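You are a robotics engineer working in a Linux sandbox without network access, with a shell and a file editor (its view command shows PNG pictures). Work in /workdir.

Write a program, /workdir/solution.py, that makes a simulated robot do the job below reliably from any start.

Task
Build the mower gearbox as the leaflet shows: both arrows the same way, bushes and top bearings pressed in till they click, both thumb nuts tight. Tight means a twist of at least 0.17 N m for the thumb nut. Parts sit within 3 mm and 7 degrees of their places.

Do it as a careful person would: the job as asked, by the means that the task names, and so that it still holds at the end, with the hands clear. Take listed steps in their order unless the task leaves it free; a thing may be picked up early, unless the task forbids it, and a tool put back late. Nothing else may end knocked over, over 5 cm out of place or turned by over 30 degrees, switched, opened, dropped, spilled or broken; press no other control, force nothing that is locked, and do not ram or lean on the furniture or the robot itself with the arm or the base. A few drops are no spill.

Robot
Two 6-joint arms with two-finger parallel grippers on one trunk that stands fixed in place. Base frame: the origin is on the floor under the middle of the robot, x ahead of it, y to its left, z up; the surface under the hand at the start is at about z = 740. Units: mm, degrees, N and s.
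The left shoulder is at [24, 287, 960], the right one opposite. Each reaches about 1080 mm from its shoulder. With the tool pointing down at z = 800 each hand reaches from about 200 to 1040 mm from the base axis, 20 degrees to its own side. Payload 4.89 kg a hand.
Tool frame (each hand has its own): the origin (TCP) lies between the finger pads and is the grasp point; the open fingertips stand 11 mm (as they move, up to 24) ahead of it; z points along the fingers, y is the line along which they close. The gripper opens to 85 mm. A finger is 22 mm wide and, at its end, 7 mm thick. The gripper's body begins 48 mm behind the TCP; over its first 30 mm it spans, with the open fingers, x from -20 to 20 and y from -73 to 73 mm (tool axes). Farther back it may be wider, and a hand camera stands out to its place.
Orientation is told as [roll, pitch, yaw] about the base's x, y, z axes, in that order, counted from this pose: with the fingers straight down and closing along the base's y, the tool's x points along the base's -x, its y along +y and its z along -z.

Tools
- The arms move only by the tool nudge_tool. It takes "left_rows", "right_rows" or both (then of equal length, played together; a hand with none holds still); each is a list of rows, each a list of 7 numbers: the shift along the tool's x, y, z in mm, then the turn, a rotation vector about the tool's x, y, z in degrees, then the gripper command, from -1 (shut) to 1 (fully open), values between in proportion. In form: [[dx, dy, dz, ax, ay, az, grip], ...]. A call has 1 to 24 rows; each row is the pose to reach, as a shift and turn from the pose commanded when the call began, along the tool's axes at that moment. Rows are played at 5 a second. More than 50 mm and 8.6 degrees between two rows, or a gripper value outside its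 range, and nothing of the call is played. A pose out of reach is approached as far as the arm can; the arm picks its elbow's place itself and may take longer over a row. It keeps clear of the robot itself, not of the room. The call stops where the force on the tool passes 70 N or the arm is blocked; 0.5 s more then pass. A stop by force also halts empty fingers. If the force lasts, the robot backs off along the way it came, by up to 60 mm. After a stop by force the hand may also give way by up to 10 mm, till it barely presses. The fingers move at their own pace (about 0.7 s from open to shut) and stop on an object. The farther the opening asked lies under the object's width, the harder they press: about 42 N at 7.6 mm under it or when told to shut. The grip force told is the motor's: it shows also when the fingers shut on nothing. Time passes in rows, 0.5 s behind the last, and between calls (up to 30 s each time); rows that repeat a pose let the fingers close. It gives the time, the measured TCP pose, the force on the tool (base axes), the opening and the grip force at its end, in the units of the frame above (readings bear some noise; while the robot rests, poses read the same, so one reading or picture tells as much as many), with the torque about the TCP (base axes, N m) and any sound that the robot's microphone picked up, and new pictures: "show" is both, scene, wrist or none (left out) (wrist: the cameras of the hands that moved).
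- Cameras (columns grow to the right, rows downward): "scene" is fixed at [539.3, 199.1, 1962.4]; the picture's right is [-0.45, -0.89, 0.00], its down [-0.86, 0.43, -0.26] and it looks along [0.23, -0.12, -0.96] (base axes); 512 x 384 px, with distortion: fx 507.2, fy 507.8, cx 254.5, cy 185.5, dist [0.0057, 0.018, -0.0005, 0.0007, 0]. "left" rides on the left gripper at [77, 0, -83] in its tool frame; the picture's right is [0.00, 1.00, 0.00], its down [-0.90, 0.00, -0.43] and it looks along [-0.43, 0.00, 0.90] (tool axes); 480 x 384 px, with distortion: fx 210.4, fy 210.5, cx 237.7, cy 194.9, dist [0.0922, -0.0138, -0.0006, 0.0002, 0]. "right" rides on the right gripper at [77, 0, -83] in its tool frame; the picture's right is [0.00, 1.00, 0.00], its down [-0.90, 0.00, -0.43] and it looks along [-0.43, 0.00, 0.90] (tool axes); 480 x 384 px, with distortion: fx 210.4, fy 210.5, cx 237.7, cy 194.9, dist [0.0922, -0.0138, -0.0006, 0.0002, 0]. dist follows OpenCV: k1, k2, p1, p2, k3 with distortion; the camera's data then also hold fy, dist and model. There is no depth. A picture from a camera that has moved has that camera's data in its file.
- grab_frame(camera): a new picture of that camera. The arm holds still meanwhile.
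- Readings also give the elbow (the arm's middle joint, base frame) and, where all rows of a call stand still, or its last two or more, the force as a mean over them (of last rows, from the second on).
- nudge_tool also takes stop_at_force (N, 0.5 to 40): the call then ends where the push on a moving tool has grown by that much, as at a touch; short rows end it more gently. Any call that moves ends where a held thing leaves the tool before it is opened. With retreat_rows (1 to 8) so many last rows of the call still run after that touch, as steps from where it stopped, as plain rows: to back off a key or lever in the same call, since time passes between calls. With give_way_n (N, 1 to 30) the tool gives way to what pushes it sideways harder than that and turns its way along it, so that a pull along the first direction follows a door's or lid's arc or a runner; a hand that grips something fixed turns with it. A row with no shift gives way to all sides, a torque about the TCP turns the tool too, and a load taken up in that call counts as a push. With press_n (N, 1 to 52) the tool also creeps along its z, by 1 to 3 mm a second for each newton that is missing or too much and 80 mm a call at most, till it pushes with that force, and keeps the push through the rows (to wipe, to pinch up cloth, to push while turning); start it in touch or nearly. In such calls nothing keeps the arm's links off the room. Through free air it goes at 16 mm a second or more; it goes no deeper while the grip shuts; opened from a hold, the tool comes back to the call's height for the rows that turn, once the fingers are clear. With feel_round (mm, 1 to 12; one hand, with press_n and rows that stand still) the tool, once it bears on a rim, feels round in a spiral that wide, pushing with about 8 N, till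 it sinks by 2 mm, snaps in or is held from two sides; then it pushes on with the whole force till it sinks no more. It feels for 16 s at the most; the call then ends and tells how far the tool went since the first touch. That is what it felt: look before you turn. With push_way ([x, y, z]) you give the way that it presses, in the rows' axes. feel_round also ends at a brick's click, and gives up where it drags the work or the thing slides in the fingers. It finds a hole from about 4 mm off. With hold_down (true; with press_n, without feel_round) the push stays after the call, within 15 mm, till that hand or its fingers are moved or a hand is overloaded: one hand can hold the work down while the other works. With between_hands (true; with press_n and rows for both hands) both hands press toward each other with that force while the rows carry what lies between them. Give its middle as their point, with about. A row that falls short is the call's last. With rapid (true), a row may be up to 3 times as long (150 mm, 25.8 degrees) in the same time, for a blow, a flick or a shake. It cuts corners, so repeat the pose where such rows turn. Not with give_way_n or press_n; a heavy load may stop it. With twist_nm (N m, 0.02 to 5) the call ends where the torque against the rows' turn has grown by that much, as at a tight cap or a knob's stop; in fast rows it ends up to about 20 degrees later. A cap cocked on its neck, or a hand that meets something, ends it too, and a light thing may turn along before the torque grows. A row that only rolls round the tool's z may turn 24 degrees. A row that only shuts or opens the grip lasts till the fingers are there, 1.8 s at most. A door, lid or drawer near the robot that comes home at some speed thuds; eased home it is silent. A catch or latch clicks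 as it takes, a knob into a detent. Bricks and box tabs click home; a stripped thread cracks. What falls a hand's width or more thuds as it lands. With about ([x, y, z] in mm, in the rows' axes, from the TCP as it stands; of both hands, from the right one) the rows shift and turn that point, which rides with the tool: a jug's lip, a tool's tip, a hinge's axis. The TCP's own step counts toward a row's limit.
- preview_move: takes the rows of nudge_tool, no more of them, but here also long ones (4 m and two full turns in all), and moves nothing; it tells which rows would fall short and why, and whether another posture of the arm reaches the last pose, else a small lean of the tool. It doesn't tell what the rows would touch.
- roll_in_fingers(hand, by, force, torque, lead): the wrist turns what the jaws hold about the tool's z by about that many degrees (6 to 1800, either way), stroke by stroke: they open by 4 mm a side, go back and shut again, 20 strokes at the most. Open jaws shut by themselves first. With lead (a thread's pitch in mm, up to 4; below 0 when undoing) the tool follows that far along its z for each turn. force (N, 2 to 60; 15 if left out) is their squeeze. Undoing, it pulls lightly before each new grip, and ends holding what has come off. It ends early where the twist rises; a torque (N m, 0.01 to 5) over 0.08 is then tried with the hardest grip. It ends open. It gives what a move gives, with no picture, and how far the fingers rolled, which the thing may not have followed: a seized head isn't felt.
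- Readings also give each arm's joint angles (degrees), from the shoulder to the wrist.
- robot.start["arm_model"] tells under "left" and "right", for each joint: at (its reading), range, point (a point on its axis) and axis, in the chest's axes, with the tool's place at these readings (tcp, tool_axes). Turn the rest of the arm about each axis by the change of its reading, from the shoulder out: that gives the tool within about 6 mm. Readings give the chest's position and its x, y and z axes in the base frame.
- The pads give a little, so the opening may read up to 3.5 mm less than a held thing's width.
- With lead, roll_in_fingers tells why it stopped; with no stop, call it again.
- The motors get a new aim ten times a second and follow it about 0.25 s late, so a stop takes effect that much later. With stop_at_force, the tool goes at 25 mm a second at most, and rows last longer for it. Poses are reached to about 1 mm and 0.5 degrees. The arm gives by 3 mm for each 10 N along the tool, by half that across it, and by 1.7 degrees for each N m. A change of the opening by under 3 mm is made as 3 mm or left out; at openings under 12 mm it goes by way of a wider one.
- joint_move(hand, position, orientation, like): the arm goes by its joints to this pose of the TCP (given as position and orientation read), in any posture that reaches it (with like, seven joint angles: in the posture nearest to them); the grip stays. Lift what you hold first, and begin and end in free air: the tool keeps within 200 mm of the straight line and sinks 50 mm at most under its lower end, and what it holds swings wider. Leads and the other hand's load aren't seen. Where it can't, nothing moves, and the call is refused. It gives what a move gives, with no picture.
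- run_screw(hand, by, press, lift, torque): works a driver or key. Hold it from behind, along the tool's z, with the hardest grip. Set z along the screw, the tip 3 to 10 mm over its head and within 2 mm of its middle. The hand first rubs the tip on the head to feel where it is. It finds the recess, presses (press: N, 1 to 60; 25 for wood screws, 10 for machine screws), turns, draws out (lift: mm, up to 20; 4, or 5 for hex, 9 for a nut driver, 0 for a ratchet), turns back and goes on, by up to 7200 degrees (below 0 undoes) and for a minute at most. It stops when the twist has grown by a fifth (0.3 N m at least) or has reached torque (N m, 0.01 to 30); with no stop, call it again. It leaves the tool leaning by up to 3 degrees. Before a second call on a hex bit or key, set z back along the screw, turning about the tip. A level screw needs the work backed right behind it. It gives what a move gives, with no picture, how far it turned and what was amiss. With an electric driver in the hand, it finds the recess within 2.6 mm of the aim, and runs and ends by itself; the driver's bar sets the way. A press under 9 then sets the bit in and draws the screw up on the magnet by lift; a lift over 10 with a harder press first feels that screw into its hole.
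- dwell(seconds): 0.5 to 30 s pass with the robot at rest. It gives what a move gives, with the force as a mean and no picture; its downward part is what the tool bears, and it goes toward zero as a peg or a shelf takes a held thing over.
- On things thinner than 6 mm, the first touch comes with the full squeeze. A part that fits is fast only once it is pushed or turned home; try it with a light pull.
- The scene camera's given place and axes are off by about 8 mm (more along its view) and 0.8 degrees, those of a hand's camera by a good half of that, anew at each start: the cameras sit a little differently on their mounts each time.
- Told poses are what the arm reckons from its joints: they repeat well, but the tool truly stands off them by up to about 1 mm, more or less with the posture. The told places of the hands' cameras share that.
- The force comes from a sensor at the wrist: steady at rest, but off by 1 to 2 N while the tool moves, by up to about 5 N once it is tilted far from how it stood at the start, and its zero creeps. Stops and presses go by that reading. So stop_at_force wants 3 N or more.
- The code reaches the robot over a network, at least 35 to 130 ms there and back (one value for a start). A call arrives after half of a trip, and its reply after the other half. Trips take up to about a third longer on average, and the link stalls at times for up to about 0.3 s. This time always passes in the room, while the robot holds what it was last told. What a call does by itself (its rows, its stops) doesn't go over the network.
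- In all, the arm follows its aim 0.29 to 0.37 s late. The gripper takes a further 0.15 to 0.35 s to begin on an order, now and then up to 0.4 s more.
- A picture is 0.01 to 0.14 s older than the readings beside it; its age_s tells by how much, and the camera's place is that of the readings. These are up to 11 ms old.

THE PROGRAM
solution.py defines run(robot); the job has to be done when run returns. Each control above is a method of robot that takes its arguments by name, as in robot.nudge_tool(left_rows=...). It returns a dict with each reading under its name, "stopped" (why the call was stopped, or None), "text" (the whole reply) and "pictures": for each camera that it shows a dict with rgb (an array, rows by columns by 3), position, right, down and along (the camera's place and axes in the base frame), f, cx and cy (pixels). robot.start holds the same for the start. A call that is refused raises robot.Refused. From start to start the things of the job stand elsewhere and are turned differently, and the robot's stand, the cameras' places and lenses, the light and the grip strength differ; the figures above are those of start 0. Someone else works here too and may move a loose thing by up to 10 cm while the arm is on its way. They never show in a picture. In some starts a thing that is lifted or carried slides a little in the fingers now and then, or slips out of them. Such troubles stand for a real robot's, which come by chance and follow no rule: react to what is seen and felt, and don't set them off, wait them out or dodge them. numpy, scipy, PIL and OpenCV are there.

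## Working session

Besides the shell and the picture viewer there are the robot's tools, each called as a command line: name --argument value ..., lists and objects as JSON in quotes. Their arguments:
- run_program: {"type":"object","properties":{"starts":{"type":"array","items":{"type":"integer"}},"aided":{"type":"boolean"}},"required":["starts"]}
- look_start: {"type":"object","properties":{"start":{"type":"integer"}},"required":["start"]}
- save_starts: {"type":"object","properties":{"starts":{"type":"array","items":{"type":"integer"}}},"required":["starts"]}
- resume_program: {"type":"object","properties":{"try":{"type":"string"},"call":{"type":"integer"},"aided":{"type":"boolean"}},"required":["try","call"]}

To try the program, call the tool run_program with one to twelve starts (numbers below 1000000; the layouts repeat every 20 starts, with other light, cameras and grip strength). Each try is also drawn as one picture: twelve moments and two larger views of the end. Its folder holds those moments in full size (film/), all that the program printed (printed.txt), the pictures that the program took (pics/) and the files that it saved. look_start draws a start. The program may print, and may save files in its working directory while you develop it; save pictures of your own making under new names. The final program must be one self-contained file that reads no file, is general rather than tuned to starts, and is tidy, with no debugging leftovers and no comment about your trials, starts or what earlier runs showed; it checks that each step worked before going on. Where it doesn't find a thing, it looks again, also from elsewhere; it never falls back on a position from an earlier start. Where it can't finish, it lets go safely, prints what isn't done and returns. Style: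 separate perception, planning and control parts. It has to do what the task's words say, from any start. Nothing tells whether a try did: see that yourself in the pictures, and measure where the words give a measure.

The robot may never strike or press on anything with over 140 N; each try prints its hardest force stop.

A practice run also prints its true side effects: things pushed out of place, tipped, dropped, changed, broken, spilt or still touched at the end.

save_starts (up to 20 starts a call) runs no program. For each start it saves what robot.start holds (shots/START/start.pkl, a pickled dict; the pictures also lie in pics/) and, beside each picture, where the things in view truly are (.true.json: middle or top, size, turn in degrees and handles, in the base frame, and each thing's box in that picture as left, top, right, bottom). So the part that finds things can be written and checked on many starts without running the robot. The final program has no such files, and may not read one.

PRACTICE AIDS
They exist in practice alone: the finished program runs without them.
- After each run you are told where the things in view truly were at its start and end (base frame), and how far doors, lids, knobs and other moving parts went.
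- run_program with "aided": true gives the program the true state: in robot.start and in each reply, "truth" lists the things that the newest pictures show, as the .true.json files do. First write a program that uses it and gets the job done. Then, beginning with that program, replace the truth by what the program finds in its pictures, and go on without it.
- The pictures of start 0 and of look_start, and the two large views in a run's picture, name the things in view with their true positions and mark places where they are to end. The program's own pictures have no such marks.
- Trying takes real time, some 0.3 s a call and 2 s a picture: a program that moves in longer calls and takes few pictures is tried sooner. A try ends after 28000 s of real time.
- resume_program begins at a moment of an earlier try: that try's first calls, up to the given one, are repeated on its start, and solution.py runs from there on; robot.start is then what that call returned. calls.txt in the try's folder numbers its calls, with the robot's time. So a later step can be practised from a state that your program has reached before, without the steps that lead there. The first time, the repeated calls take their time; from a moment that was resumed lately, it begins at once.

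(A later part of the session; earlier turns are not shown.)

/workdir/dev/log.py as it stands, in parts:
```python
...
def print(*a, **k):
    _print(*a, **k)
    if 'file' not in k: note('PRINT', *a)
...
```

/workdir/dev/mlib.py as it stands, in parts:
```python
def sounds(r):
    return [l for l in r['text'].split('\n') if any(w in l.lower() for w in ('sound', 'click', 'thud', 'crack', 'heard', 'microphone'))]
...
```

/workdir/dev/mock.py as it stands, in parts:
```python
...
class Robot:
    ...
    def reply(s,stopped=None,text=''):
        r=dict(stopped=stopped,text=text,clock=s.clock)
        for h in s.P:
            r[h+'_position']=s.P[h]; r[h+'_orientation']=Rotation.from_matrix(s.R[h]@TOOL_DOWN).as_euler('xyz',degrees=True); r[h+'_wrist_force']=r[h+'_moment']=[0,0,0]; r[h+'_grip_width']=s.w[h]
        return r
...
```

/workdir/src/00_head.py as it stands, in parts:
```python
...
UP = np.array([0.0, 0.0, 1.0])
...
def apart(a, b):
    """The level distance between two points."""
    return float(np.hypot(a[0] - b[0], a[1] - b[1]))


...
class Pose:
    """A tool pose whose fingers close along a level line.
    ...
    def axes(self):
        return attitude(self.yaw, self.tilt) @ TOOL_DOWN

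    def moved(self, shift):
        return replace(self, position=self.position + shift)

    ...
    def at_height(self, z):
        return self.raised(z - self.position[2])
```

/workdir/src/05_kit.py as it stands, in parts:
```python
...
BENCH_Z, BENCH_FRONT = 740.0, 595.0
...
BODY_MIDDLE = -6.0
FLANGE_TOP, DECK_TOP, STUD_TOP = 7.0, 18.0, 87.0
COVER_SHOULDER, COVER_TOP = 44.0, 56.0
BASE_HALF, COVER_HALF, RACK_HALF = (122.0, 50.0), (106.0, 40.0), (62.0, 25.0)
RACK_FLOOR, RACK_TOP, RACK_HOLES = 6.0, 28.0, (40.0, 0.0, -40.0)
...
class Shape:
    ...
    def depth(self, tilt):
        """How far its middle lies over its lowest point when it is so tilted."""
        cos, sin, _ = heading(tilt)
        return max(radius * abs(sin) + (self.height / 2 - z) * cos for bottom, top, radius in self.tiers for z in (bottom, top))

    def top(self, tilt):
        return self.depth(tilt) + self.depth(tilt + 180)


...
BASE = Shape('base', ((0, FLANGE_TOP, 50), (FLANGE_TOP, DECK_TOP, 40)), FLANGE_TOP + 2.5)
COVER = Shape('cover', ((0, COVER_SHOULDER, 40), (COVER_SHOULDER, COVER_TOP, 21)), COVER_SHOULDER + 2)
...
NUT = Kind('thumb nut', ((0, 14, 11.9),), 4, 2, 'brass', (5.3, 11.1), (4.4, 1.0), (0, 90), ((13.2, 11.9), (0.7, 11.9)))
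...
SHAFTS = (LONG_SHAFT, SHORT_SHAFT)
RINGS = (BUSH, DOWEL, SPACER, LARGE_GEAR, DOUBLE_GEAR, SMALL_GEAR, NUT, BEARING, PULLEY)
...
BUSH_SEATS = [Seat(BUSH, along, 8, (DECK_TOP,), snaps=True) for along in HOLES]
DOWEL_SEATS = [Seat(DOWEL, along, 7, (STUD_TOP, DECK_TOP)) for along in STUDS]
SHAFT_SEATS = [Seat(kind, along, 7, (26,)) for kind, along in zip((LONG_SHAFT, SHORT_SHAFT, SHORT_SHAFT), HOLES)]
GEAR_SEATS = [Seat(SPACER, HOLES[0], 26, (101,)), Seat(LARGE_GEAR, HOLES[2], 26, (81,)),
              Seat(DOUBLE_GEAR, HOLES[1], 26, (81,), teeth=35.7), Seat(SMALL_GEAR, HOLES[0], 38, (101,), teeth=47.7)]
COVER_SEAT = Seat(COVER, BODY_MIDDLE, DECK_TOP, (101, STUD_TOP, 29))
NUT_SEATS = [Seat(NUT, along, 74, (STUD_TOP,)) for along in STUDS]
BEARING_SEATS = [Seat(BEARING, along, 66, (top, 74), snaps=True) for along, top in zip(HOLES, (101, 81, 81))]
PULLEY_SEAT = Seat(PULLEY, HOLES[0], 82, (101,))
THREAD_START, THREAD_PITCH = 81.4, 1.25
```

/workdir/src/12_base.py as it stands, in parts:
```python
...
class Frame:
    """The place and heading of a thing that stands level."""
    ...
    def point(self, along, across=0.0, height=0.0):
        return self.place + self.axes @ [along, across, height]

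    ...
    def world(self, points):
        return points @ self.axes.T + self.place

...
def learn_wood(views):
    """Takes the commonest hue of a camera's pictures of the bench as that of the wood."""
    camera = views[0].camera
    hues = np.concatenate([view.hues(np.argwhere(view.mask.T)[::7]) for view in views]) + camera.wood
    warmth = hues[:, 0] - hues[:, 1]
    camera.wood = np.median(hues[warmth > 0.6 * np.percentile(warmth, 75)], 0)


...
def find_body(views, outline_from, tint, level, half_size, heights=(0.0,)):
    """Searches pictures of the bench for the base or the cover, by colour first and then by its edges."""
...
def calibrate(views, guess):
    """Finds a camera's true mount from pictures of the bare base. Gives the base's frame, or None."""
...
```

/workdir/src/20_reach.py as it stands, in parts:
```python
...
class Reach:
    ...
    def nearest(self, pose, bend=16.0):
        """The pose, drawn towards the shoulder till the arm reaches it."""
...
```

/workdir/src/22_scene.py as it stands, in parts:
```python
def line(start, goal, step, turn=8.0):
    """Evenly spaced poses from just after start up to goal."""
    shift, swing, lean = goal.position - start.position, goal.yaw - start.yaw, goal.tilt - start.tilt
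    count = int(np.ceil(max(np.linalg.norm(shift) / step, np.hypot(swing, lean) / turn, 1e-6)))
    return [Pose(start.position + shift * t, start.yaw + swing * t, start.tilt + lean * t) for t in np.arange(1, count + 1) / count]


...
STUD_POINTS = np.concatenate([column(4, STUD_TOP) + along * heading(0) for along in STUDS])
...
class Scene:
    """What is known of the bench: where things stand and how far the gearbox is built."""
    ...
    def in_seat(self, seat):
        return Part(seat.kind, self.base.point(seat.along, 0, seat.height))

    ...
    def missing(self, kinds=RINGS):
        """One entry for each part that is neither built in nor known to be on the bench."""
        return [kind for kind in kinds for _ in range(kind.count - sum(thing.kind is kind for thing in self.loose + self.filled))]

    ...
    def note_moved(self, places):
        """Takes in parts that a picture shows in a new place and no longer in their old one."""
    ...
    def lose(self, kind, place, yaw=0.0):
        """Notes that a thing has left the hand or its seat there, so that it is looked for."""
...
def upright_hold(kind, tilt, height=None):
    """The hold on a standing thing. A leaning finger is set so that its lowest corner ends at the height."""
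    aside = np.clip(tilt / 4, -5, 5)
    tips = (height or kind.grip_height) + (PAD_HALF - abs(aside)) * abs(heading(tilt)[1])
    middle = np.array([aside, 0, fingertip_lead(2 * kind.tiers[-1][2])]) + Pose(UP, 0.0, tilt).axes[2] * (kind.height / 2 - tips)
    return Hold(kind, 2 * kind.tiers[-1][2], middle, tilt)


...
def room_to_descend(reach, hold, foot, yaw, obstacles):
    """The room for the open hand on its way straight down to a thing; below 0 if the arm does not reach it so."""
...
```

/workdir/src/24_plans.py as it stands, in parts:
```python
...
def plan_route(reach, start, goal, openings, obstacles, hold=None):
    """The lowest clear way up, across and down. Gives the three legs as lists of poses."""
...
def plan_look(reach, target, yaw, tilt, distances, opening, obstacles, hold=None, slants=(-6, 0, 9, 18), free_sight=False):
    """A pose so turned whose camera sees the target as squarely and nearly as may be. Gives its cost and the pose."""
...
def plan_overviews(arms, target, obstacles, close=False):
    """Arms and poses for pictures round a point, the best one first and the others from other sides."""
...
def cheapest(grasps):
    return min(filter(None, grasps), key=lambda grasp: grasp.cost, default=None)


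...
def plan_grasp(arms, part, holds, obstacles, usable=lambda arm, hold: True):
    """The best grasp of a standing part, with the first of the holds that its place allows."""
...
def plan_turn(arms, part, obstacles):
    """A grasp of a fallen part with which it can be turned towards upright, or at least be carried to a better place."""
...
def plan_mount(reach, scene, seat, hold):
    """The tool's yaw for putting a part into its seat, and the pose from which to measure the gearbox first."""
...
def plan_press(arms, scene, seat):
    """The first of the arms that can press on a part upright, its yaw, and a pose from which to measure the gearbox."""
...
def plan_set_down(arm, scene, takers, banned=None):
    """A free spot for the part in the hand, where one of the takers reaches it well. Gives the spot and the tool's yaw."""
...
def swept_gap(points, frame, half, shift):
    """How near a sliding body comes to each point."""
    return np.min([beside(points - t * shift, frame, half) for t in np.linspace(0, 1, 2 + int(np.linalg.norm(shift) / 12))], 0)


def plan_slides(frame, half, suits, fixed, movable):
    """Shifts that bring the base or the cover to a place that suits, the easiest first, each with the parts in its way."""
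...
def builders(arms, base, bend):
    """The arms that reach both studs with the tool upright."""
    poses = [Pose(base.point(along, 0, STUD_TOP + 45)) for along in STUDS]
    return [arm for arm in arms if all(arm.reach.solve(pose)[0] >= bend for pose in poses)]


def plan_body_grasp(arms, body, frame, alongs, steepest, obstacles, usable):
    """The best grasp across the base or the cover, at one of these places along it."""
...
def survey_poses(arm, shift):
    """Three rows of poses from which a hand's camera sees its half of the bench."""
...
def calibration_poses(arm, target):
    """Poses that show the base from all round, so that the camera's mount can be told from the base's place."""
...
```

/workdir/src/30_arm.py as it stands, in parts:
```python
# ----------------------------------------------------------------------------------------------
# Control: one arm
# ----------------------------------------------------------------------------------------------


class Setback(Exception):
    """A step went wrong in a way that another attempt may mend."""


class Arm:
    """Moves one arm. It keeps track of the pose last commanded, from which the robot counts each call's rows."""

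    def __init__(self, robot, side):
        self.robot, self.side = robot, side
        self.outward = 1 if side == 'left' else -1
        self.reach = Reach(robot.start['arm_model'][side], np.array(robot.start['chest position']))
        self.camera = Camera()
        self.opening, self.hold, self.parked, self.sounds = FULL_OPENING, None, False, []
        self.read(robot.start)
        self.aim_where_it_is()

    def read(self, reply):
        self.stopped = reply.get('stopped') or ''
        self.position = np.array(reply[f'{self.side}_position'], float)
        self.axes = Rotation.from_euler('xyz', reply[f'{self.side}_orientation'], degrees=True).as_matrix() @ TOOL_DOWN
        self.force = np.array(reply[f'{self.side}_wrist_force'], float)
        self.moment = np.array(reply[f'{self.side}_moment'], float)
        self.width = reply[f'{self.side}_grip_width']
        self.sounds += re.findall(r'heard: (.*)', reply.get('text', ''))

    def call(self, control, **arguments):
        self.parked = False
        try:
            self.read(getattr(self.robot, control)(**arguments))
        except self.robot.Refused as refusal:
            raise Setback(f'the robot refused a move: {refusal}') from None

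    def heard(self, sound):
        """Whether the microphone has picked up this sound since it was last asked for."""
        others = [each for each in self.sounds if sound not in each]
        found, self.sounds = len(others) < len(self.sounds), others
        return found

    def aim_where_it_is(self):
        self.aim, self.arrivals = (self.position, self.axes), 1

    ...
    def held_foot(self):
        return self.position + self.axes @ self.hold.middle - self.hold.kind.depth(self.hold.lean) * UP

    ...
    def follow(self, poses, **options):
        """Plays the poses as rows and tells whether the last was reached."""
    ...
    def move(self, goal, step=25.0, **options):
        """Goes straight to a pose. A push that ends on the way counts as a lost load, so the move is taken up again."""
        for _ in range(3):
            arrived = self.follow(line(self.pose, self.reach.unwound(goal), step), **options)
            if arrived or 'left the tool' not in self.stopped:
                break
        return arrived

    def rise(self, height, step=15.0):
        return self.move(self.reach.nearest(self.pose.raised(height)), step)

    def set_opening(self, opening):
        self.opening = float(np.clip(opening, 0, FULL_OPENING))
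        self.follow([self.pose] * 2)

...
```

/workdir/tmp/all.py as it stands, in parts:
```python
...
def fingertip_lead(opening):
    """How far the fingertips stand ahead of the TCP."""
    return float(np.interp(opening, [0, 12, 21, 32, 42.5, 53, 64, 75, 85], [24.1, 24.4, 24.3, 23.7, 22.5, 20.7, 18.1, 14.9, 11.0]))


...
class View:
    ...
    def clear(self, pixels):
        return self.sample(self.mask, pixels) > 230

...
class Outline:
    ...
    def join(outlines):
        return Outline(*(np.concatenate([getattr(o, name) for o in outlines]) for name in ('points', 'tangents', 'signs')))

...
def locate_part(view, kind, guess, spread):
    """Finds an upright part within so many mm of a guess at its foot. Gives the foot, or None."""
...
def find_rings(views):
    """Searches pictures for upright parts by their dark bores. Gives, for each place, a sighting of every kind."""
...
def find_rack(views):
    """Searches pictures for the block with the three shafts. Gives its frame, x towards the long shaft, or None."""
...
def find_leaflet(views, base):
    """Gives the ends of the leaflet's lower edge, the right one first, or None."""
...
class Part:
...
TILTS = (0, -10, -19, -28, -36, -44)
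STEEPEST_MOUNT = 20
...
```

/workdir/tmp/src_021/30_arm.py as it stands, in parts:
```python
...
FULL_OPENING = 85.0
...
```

```bash
cd /workdir; python3 - <<'EOF'
s=open('src/30_arm.py').read()
s=s.replace('''    def __init__(self, robot, side):
        self.robot, self.side = robot, side''','''    def __init__(self, robot, side, sounds):
        self.robot, self.side, self.sounds = robot, side, sounds''')
s=s.replace("self.opening, self.hold, self.parked, self.sounds = FULL_OPENING, None, False, []","self.opening, self.hold, self.parked = FULL_OPENING, None, False")
s=s.replace('''    def heard(self, sound):
        """Whether the microphone has picked up this sound since it was last asked for."""
        others = [each for each in self.sounds if sound not in each]
        found, self.sounds = len(others) < len(self.sounds), others
        return found

''','')
s=s.replace("        self.moment = np.array(reply[f'{self.side}_moment'], float)\n","")
s=s.replace('''    def rise(self, height, step=15.0):
        return self.move(self.reach.nearest(self.pose.raised(height)), step)
''','''    def rise(self, height, step=15.0, **options):
        return self.move(self.reach.nearest(self.pose.raised(height)), step, **options)
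''')
s=s.replace("# ----------------------------------------------------------------------------------------------\n\n\nclass Setback","# ----------------------------------------------------------------------------------------------\n\nclass Setback")
s=s.replace('''    """A step went wrong in a way that another attempt may mend."""

''','''    """A step went wrong in a way that another attempt may mend."""


class Unfinished(Exception):
    """The job cannot go on."""

''')
open('src/30_arm.py','w').write(s)
EOF
cat > src/32_crew.py <<'EOF'
# ----------------------------------------------------------------------------------------------
# Control: handling things
# ----------------------------------------------------------------------------------------------

TOUCH = 4.0
PRESS_OPENING = 13.5
NUT_TORQUE = 0.26


def descent(start, end, careful, fast=4.5):
    """Falling heights from start to end, close together round the careful ones."""
    heights = [max(start, end + 0.1)]
    while heights[-1] > end:
        ahead = min((heights[-1] - height for height in careful if heights[-1] > height - 3), default=99)
        heights.append(max(heights[-1] - np.clip(ahead - 2, 1.0, fast), end))
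    return heights[1:]


class Crew:
    """Both arms among the things on the bench. One works while the other stands aside."""

    def __init__(self, robot, scene):
        self.scene, self.sounds = scene, []
        self.arms = [Arm(robot, side, self.sounds) for side in ('left', 'right')]

    def heard(self, sound):
        """Whether the microphone has picked up this sound since it was last asked for."""
        count = len(self.sounds)
        self.sounds[:] = [each for each in self.sounds if sound not in each]
        return len(self.sounds) < count

    def travel(self, arm, goal, opening=None):
        opening = arm.opening if opening is None or arm.hold else opening
        for _ in range(3):
            openings = [arm.hold.width] if arm.hold else [arm.opening, opening]
            legs = plan_route(arm.reach, arm.pose, goal, openings, self.scene.obstacles(), arm.hold)
            if legs is None:
                raise Setback(f'the {arm.side} arm finds no clear way')
            up, across, down = (leg + leg[-1:] for leg in legs)
            if opening != arm.opening:
                if not arm.follow(up, rapid=True):
                    continue
                arm.opening, up = opening, []
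            arrived = arm.follow(up + across + down, rapid=True)
            self.check_hold(arm)
            if arrived:
                return
        raise Setback(f'the {arm.side} arm is held up on its way')

    def park(self, arm):
        if not arm.parked:
            self.travel(arm, Pose(np.array([560.0, 520.0 * arm.outward, 1000.0])))
            arm.parked = True

    def go(self, arm, goal, opening=None):
        for other in self.arms:
            if other is not arm:
                self.park(other)
        self.travel(arm, goal, opening)

    def look_from(self, arm, pose, opening=None):
        self.go(arm, pose, opening)
        return arm.look()

    def check_hold(self, arm):
        hold = arm.hold
        if hold and 'left the tool' in arm.stopped:
            arm.follow([arm.pose] * 4)
        if hold and abs(arm.width - hold.width) > 3.5:
            self.scene.lose(hold.kind, arm.held_foot, arm.pose.yaw)
            self.let_go(arm, hold.opening, 20)
            raise Setback(f'the {hold.kind.name} has slipped out of the fingers')

    def close_on(self, arm, hold, foot, yaw):
        """Comes down round a thing and shuts the fingers on it."""
        pose = hold.pose(foot, yaw)
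        self.go(arm, pose.raised(hold.hover), hold.opening)
        if abs(arm.width - hold.opening) > 3:
            arm.set_opening(hold.opening)
        if not arm.move(pose, 3.5, stop_at_force=5):
            if np.linalg.norm(arm.position - pose.position) > 2.5:
                tips = [arm.position + arm.axes @ [0, side * (arm.width / 2 + 4), fingertip_lead(arm.width)] for side in (-1, 1)]
                self.scene.felt[:] = tips
                arm.move(pose.raised(hold.hover), 15)
                raise Setback('the fingers met something on their way down')
            arm.move(pose.at_height(arm.position[2] + 0.6))
        arm.set_opening(0)
        if not -hold.slack < arm.width - hold.width < 2.5:
            self.let_go(arm, hold.opening, hold.hover)
            raise Setback(f'the fingers did not find the {hold.kind.name}')

    def pick(self, arm, hold, foot, yaw):
        self.close_on(arm, hold, foot, yaw)
        middle = arm.axes.T @ (foot + hold.kind.depth(hold.lean) * UP - arm.position)
        arm.hold = replace(hold, width=arm.width, middle=middle * [1, 0, 1])

    def lift(self, arm):
        hold, start = arm.hold, arm.pose
        lifted = arm.rise(34, 6, stop_at_force=20)
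        self.check_hold(arm)
        if not lifted and arm.position[2] < start.position[2] + 25:
            arm.move(start, 4, stop_at_force=TOUCH)
            self.scene.lose(hold.kind, arm.held_foot, arm.pose.yaw)
            self.let_go(arm, hold.opening, hold.hover)
            raise Setback(f'the {hold.kind.name} is caught on something')

    def let_go(self, arm, opening, rise):
        arm.hold = None
        arm.set_opening(opening)
        arm.rise(rise)

    def lower(self, arm, place, yaw, end, careful):
        """Lowers the load over a place till it touches or its foot is at the height end. Gives the height reached."""
        start = arm.held_foot[2] - place[2]
        poses = [arm.hold.pose(place + height * UP, yaw) for height in descent(start, end, careful)]
        if not arm.follow(poses, stop_at_force=TOUCH + (arm.hold.kind is COVER)):
            self.check_hold(arm)
            arm.move(arm.hold.pose(np.r_[place[:2], arm.held_foot[2] + 0.3], yaw))
        self.check_hold(arm)
        return arm.held_foot[2] - place[2]

    def set_down(self, arm, spot, yaw):
        hold = arm.hold
        self.go(arm, hold.pose(spot + 34 * UP, yaw))
        height = self.lower(arm, spot, yaw, -3.5, [0])
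        if height > 6 + 6 * len(self.scene.felt):
            self.scene.felt.append(spot + height * UP)
            arm.rise(20)
            raise Setback(f'something is in the way where the {hold.kind.name} was to stand')
        self.let_go(arm, hold.opening, hold.hover)

    def feel_round(self, arm):
        """Lets a part that bears on a rim find its way in."""
        arm.follow([arm.pose] * 2, press_n=8, feel_round=4, push_way=[float(value) for value in -arm.axes[2]])
        self.check_hold(arm)

    def insert(self, arm, seat, base, yaw):
        """Lowers the part in the hand into its seat. Tells whether it was felt to arrive, rather than just to be well in."""
        hold, place = arm.hold, base.point(seat.along)
        rest = THREAD_START if seat.kind is NUT else seat.height + 1.5 * seat.snaps
        gates = seat.entries + (seat.teeth,) * bool(seat.teeth)
        over = hold.pose(place + (gates[0] + 10) * UP, yaw)
        self.go(arm, over)
        free, turned, easings, feelings = arm.force, yaw, 3, 1 + (seat.kind is not COVER)
        swings = [8, -8, 16, -16, 4, -4, 12, -12]
        while (height := self.lower(arm, place, turned, rest - 1.8, (*gates, rest))) > rest + 2.3:
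            push = (arm.force - free) * [1, 1, 0]
            if np.linalg.norm(push) > 1.6 and easings:
                place, easings = place + 0.2 * push, easings - 1
            elif height < gates[-1] - 5:
                return False
            elif height < seat.teeth + 4 and swings:
                arm.move(hold.pose(place + (height + 1.5) * UP, turned))
                turned = yaw + swings.pop(0)
                arm.move(hold.pose(place + (height + 1.5) * UP, turned))
            elif feelings and height > seat.teeth + 4:
                self.feel_round(arm)
                place, feelings = np.r_[arm.held_foot[:2], place[2]], feelings - 1
            else:
                arm.move(arm.pose.at_height(over.position[2]), 5)
                self.check_hold(arm)
                raise Setback(f'the {seat.kind.name} does not go into its place')
        return True

    def bear_on(self, arm, top, yaw):
        """Sets the nearly shut fingers on a part's top, a shaft between them. Gives how far over top they touch."""
        def tips_at(height):
            return Pose(top + (height + fingertip_lead(PRESS_OPENING)) * UP, yaw)

        self.go(arm, tips_at(36), 32)
        if arm.move(tips_at(14), 6, stop_at_force=TOUCH):
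            arm.set_opening(PRESS_OPENING)
            arm.follow([tips_at(height) for height in descent(14, -3.5, [1], 2.5)], stop_at_force=TOUCH)
        return arm.tips_z - top[2]

    def press(self, arm, forces):
        """Pushes down harder step by step till something snaps in. Tells whether it did."""
        for force in forces:
            arm.follow([arm.pose] * 6, press_n=force)
            if self.heard('snap'):
                return True
        return False

    def withdraw(self, arm):
        arm.rise(4)
        arm.set_opening(32)
        arm.rise(32)

    def screw_down(self, arm):
        """Turns the nut between the fingers down its stud. Tells whether it got tight."""
        arm.hold = None
        for _ in range(5):
            arm.call('roll_in_fingers', hand=arm.side, by=1800, force=15, torque=NUT_TORQUE, lead=THREAD_PITCH)
            arm.aim_where_it_is()
            arm.opening = arm.width
            if 'twist' in arm.stopped or arm.tips_z < BENCH_Z + NUT_SEATS[0].height + 1:
                break
        return 'rose to the torque' in arm.stopped

    def slide(self, frame, grasp, shift):
        """Draws the base or the cover over the bench. Gives the frame where it should be then."""
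        arm, hold = grasp.arm, grasp.hold
        self.close_on(arm, hold, frame.point(grasp.along), grasp.yaw)
        start = arm.pose
        arm.follow(line(start, start.moved(shift), 5), stop_at_force=18)
        shift = (arm.position - start.position) * [1, 1, 0]
        self.let_go(arm, hold.opening, 30)
        return frame.moved(shift)


EOF
cat > src/38_scout.py <<'EOF'
# ----------------------------------------------------------------------------------------------
# Control: looking
# ----------------------------------------------------------------------------------------------

SURVEY_SHIFTS = ((0, 0), (40, -80), (-35, 60))


class Scout:
    """Looks for things with the hands' cameras and keeps the scene up to date."""

    def __init__(self, crew):
        self.crew, self.scene, self.arms = crew, crew.scene, crew.arms
        self.shifts, self.measured_by = itertools.cycle(SURVEY_SHIFTS), None

    def survey(self):
        """Pictures of the whole bench, from other places each time."""
        shift, views = next(self.shifts), []
        for arm in self.arms[::-1]:
            own = [self.crew.look_from(arm, pose, FULL_OPENING) for pose in survey_poses(arm, shift)]
            if not arm.camera.wood.any():
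                learn_wood(own)
            views += own
        return views

    def views_round(self, point, close=False):
        return [self.crew.look_from(arm, pose, FULL_OPENING) for arm, pose in plan_overviews(self.arms, point, self.scene.obstacles(), close)]

    def widening_looks(self, place):
        """Sets of pictures: first of a place, then of the whole bench."""
        for look in (partial(self.views_round, place + 20 * UP), self.survey) * 2:
            if views := look():
                yield views

    def take_stock(self):
        """Finds the base, learns the cameras' mounts on it, and then finds everything else."""
        scene, views = self.scene, self.survey()
        base = find_body(views, base_outline, greyness, 12, BASE_HALF, (-12.0, -6.0, 0.0, 6.0, 12.0))
        if base is None:
            raise Setback('the base is not in sight')
        for arm in self.arms:
            own = [self.crew.look_from(arm, pose) for pose in calibration_poses(arm, np.r_[base.point(BODY_MIDDLE)[:2], BENCH_Z + DECK_TOP])]
            base = calibrate(own, base)
            if base is None:
                raise Setback(f'the {arm.side} camera gives no steady place for the base')
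            views += own
        for view in views:
            view.mount(view.camera.error)
        scene.base, scene.leaflet = base, find_leaflet(views, base)
        self.add_missing(views)
        for _ in range(2):
            if scene.missing() or not scene.cover or not scene.rack:
                self.add_missing(self.survey())

    def add_missing(self, views):
        scene = self.scene
        scene.cover = scene.cover or find_body(views, cover_outline, redness, COVER_SHOULDER, COVER_HALF)
        if not scene.rack and (rack := find_rack(views)):
            scene.rack = rack
            scene.loose += [Part(seat.kind, rack.point(x, 0, RACK_FLOOR)) for x, seat in zip(RACK_HOLES, SHAFT_SEATS)]
        scene.add_missing(find_rings(views))

    def confirm_part(self, part, grasp):
        """Measures a standing part from close by, and takes in what has changed round it."""
        view = self.crew.look_from(grasp.arm, grasp.look, grasp.hold.opening)
        foot = locate_part(view, part.kind, part.foot, 8)
        if foot is None:
            self.scene.doubted.append(part)
            raise Setback(f'the {part.kind.name} is not where it was')
        part.foot = foot
        self.scene.note_moved(find_rings([view]))

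    def measure(self, body, arm, pose, opening=None):
        """Measures the base or the cover with this arm's camera."""
        scene, view = self.scene, self.crew.look_from(arm, pose, opening)
        frame = track_body(view, *((scene.gearbox_outline, scene.base) if body is BASE else (cover_outline, scene.cover)))
        if frame is None:
            scene.doubted.append(body)
            raise Setback(f'the {body.name} is not where it was')
        setattr(scene, body.name, frame)
        if body is BASE:
            self.measured_by = arm
        return frame

    def settle_doubts(self):
        """Finds again whatever has been missed or dropped."""
        doubted = self.scene.doubted
        while doubted:
            thing = doubted[0]
            self.search_part(thing) if isinstance(thing, Part) else self.search_body(thing)
            doubted[:] = [other for other in doubted if other is not thing]

    def search_body(self, body):
        scene = self.scene
        if body is COVER:
            signs = cover_outline, redness, COVER_SHOULDER, COVER_HALF, (0.0, 9.0, 18.0)
        elif scene.covered:
            signs = scene.gearbox_outline, redness, DECK_TOP + COVER_SHOULDER, COVER_HALF
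        else:
            signs = scene.gearbox_outline, greyness, 12, BASE_HALF
        last = getattr(scene, body.name) or scene.base
        for views in self.widening_looks(last.place):
            if frame := find_body(views, *signs):
                raised = frame.place[2] > BENCH_Z + 4
                setattr(scene, body.name, frame if raised else Frame(np.r_[frame.place[:2], BENCH_Z], frame.yaw))
                self.measured_by = None
                return
        raise Unfinished(f'the {body.name} cannot be found')

    def search_part(self, part):
        """Finds a part that may have moved or fallen over, and how it lies."""
        scene, last = self.scene, part.foot
        others, supports = scene.parts(part), scene.supports(part)
        for views in self.widening_looks(last):
            for guess in find_strays(views, part.kind, last, others, supports)[:3]:
                part.become(guess.part)
                sighting = examine(self.views_round(part.middle, close=True), part, others, supports)
                if sighting:
                    part.become(sighting.part)
                    return
        scene.loose.remove(part)
        raise Unfinished(f'the {part.kind.name} cannot be found')


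EOF
cat > src/40_job.py <<'EOF'
# ----------------------------------------------------------------------------------------------
# The job
# ----------------------------------------------------------------------------------------------

class Job:
    """The leaflet's steps, each tried again where it goes wrong."""

    def __init__(self, robot):
        self.scene = Scene()
        self.crew = Crew(robot, self.scene)
        self.arms = self.crew.arms
        self.scout = Scout(self.crew)
        self.unproven, self.cover_home = set(), None

    def steps(self):
        def building_in(seats):
            return [(seat.kind.name, partial(self.build_in, seat)) for seat in seats]

        return ([('stock-taking', self.scout.take_stock), ('base', self.place_base)]
                + building_in(BUSH_SEATS + DOWEL_SEATS + SHAFT_SEATS + GEAR_SEATS)
                + [('check of the bushes', self.reseat_bushes), ('cover', self.mount_cover)]
                + building_in(NUT_SEATS + BEARING_SEATS + [PULLEY_SEAT]))

    def attempt(self, name, step):
        self.scene.felt.clear()
        for _ in range(12):
            try:
                self.free_hands()
                self.scout.settle_doubts()
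                return step()
            except Setback as setback:
                print(f'{name}: {setback}')
        raise Unfinished('it went wrong too often')

    def free_hands(self):
        for arm in self.arms:
            if arm.hold and arm.hold.kind is COVER:
                cover, yaw = self.cover_home
                self.crew.set_down(arm, cover.point(BODY_MIDDLE), yaw)
                self.scene.cover = cover
            elif arm.hold:
                self.set_aside(arm, doubt=True)

    def set_aside(self, arm, banned=None, doubt=False):
        """Sets the part in the hand on a free spot. With doubt, it is looked at again before it is used."""
        hold = arm.hold
        takers = self.arms if banned else builders(self.arms, self.scene.base, 20) or self.arms
        place = plan_set_down(arm, self.scene, takers, banned) or plan_set_down(arm, self.scene, self.arms)
        if place is None:
            raise Unfinished(f'there is no room to set the {hold.kind.name} down')
        self.crew.set_down(arm, *place)
        self.scene.loose.append(Part(hold.kind, *place, hold.lean))
        self.scene.doubted += self.scene.loose[-1:] * doubt

    def take(self, part, grasp):
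        scene = self.scene
        if grasp.look:
            self.scout.confirm_part(part, grasp)
            if room_to_descend(grasp.arm.reach, grasp.hold, part.foot, grasp.yaw, scene.obstacles(part)) < 2:
                raise Setback(f'something stands in the way of the {part.kind.name}')
        scene.doubted.append(part)
        self.crew.pick(grasp.arm, grasp.hold, part.foot, grasp.yaw)
        scene.doubted.remove(part)
        scene.loose.remove(part)
        scene.felt.clear()
        self.crew.lift(grasp.arm)

    def shift(self, part, banned=None):
        """Moves a part to a free place in good reach, and turns it towards upright if it has fallen over."""
        kind, obstacles = part.kind, self.scene.obstacles(part)
        if part.tilt:
            grasp = plan_turn(self.arms, part, obstacles)
        else:
            heights = (3.5,) * (kind in RINGS and not kind.cores) + (kind.grip_height,)
            grasp = plan_grasp(self.arms, part, [upright_hold(kind, tilt, height) for tilt in TILTS for height in heights], obstacles)
        if grasp is None:
            return self.make_room(part)
        self.take(part, grasp)
        grasp.arm.hold = grasp.arm.hold.turned(grasp.turn)
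        self.set_aside(grasp.arm, banned, doubt=bool(part.tilt))

    def make_room(self, part):
        """Moves away a neighbour that keeps the fingers from a part."""
        if self.scene.felt:
            return self.scene.felt.clear()
        for other in sorted(self.scene.loose, key=lambda other: apart(other.foot, part.foot)):
            holds = [upright_hold(other.kind, tilt) for tilt in TILTS]
            if other is not part and apart(other.foot, part.foot) < 130 and not other.tilt:
                if grasp := plan_grasp(self.arms, other, holds, self.scene.obstacles(other)):
                    self.take(other, grasp)
                    return self.set_aside(grasp.arm, lambda spots, _: np.linalg.norm(spots - part.foot, axis=1) < 150)
        self.scene.doubted.append(part)
        raise Setback(f'there is no way to take the {part.kind.name}')

    def fetch(self, seat):
        """Takes a part for this seat in such a way that it can be put in. Gives the arm that holds it."""
        kind, scene = seat.kind, self.scene
        holds = [upright_hold(kind, tilt) for tilt in TILTS if kind in SHAFTS or abs(tilt) <= STEEPEST_MOUNT * (kind is not NUT)]
        for _ in range(6):
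            if not any(part.kind is kind for part in scene.loose):
                scene.lose(kind, scene.base.place)
            self.scout.settle_doubts()
            parts = sorted((part for part in scene.loose if part.kind is kind), key=lambda part: not part.tilt)
            grasps = {part: plan_grasp(self.arms, part, holds, scene.obstacles(part), lambda arm, hold: plan_mount(arm.reach, scene, seat, hold))
                      for part in parts if not parts[0].tilt}
            if grasp := cheapest(grasps.values()):
                self.take(next(part for part in parts if grasps[part] is grasp), grasp)
                return grasp.arm
            self.shift(parts[0])
        raise Setback(f'the {kind.name} is not yet ready to be taken')

    def build_in(self, seat):
        if seat not in self.scene.filled:
            self.mount(seat)
        if seat.snaps:
            self.press_home(seat)
        elif seat.kind is NUT:
            self.check_nut(seat)
        elif seat in self.unproven and seat.kind.radius > PRESS_OPENING / 2:
            self.check_seated(seat)

    def mount(self, seat):
        arm = self.fetch(seat)
        hold, plan = arm.hold, plan_mount(arm.reach, self.scene, seat, arm.hold)
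        if plan is None:
            raise Setback(f'there is no way to put the {seat.kind.name} in')
        yaw, look = plan
        self.crew.heard('snap')
        proven = self.crew.insert(arm, seat, self.scout.measure(BASE, arm, look), yaw)
        self.scene.filled.append(seat)
        if seat.kind is NUT:
            proven = self.crew.screw_down(arm)
        self.unproven = self.unproven - {seat} if proven else self.unproven | {seat}
        self.crew.let_go(arm, hold.opening, hold.hover)

    def take_back(self, seat, reason):
        """Gives a part up as built in, so that it is looked for and put in anew."""
        self.scene.filled.remove(seat)
        self.scene.lose(seat.kind, self.scene.in_seat(seat).foot)
        raise Setback(f'the {seat.kind.name} {reason}')

    def bear_on(self, seat):
        """Sets the fingers on a part that is built in. Gives the arm, and how far the part stands over its place."""
        plan = plan_press(sorted(self.arms, key=lambda arm: arm.parked), self.scene, seat)
        if plan is None:
            self.place_base()
            raise Setback(f'the {seat.kind.name} is out of reach')
        arm, yaw, look = plan
        if arm is not self.scout.measured_by:
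            self.scout.measure(BASE, arm, look, 32)
        return arm, self.crew.bear_on(arm, self.scene.base.point(seat.along, 0, seat.height + seat.kind.height), yaw)

    def press_home(self, seat):
        arm, proud = self.bear_on(seat)
        snapped = -2 < proud < 7 and (self.crew.heard('snap') or self.crew.press(arm, (22, 32, 42, 50)))
        self.crew.withdraw(arm)
        if not snapped:
            self.doubt_seat(seat, 'did not click')

    def check_seated(self, seat):
        arm, proud = self.bear_on(seat)
        self.crew.withdraw(arm)
        if abs(proud) > 2:
            self.doubt_seat(seat, 'is not down in its place')

    def doubt_seat(self, seat, reason):
        """Has the gearbox measured again; if that has been done for this part already, the part is taken out."""
        if seat in self.second_looks:
            self.second_looks.remove(seat)
            self.take_back(seat, reason)
        self.second_looks.add(seat)
        self.scout.measured_by = None
        raise Setback(f'the {seat.kind.name} {reason}')

    def check_nut(self, seat):
        """Feels whether a thumb nut is down on the cover, and turns it on if it is not or did not get tight."""
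        arm, proud = self.bear_on(seat)
        self.crew.withdraw(arm)
        if proud < -2:
            self.doubt_seat(seat, 'is not on its stud')
        if proud > 2 or seat in self.unproven:
            hold = upright_hold(NUT, 0)
            self.crew.close_on(arm, hold, self.scene.in_seat(seat).foot + proud * UP, arm.pose.yaw)
            self.unproven = self.unproven - {seat} if self.crew.screw_down(arm) else self.unproven | {seat}
            self.crew.let_go(arm, hold.opening, hold.hover)
            raise Setback('a thumb nut needed more turns')

    def reseat_bushes(self):
        """If a bush was heard to come loose under the gears, presses on their hubs till each is home."""
        if any('pop' in sound for sound in self.crew.sounds):
            for seat in GEAR_SEATS[1:]:
                arm, proud = self.bear_on(seat)
                if -2 < proud < 5:
                    self.crew.press(arm, (22, 32, 42))
                self.crew.withdraw(arm)

    def bring_nearer(self, body, half, alongs, suits):
        """Slides the base or the cover to a place that suits, or clears the way for that."""
        scene, frame = self.scene, getattr(self.scene, body.name)
        rings = [part for part in scene.loose if part.kind in RINGS]
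        studs = [frame.world(STUD_POINTS)] * (body is BASE)
        for shift, blocking in plan_slides(frame, half, suits, scene.obstacles(body, *rings), rings)[:40]:
            others = scene.obstacles(body, *blocking)

            def usable(arm, hold, foot, yaw):
                return all(room_to_descend(arm.reach, hold, foot + share * shift, yaw, others) >= 5 for share in np.linspace(1, 0.1, 10))

            if grasp := plan_body_grasp(self.arms, body, frame, alongs, 40, np.concatenate([others] + studs), usable):
                break
        else:
            return
        for part in blocking:
            self.scout.settle_doubts()
            self.shift(part, lambda spots, radius: swept_gap(spots, frame, half, shift) < radius + 26)
        if not blocking:
            measured = self.scout.measure(body, grasp.arm, grasp.look, grasp.hold.opening)
            if apart(measured.place, frame.place) < 6:
                grasp.yaw += measured.yaw - frame.yaw
                setattr(scene, body.name, self.crew.slide(measured, grasp, shift))
                self.scout.measure(body, grasp.arm, grasp.look.moved(shift))

    def place_base(self):
        """Brings the base where both arms can work on it upright, or else one of them."""
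        for wanted, _ in itertools.product((2, 1), range(6)):
            if len(builders(self.arms, self.scene.base, 22)) >= wanted:
                return
            self.bring_nearer(BASE, BASE_HALF, BODY_MIDDLE + np.arange(-54, 55, 18), lambda base: len(builders(self.arms, base, 30)) >= wanted)
        raise Unfinished('the base cannot be brought within reach')

    def mount_cover(self):
        scene, crew = self.scene, self.crew

        def reaches_seat(arm, hold, cover, yaw):
            pose = hold.pose(scene.base.point(BODY_MIDDLE, 0, DECK_TOP), yaw + scene.base.yaw - cover.yaw)
            return arm.reach.holds(pose) and arm.reach.holds(pose.raised(96))

        def suits(cover):
            hold = upright_hold(COVER, 0)
            return any(arm.reach.holds(hold.pose(cover.point(BODY_MIDDLE, 0, 34), yaw), 30) and reaches_seat(arm, hold, cover, yaw)
                       for arm in self.arms for yaw in (cover.yaw, cover.yaw + 180))

        if not scene.cover:
            self.scout.search_body(COVER)
        for _ in range(5):
            grasp = plan_body_grasp(self.arms, COVER, scene.cover, [BODY_MIDDLE], 16, scene.obstacles(COVER),
                                    lambda arm, hold, _, yaw: reaches_seat(arm, hold, scene.cover, yaw))
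            if grasp:
                break
            self.bring_nearer(COVER, COVER_HALF, BODY_MIDDLE + np.arange(-72, 73, 18), suits)
        else:
            raise Unfinished('the cover cannot be brought within reach')
        arm, hold, turn = grasp.arm, grasp.hold, grasp.yaw - scene.cover.yaw
        look = plan_look(arm.reach, scene.base.point(BODY_MIDDLE, 0, DECK_TOP), scene.base.yaw + turn, hold.tilt,
                         (215, 240, 270), hold.opening, scene.obstacles(), slants=(0, 8, 16, 24))
        on_base = apart(scene.cover.place, scene.base.place) < 6
        base = scene.base if on_base or not look else self.scout.measure(BASE, arm, look[1], hold.opening)
        cover = self.scout.measure(COVER, arm, grasp.look, hold.opening)
        crew.pick(arm, hold, cover.point(BODY_MIDDLE), cover.yaw + turn)
        scene.cover, self.cover_home = None, (cover, cover.yaw + turn)
        crew.lift(arm)
        if not crew.insert(arm, COVER_SEAT, base, base.yaw + turn):
            arm.rise(96, 6)
            raise Setback('the cover does not go right down')
        scene.covered = True
        crew.let_go(arm, hold.opening, 30)

    def finish(self):
        """Sets down whatever is still held and takes the hands clear."""
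        for action in [self.free_hands] * 2 + [partial(self.crew.park, arm) for arm in self.arms]:
            try:
                action()
            except (Setback, Unfinished) as trouble:
                print(f'clearing up: {trouble}')


def run(robot):
    job = Job(robot)
    steps = job.steps()
    for done, (name, step) in enumerate(steps):
        try:
            job.attempt(name, step)
        except Unfinished as reason:
            print(f'Stopped at the {name}: {reason}. Not done: {", ".join(name for name, _ in steps[done:])}.')
            break
    else:
        print('The gearbox is built.')
    job.finish()
EOF
sed -i 's/        self.unproven, self.cover_home = set(), None/        self.unproven, self.second_looks, self.cover_home = set(), set(), None/' src/40_job.py
```

```text
(no output)
```

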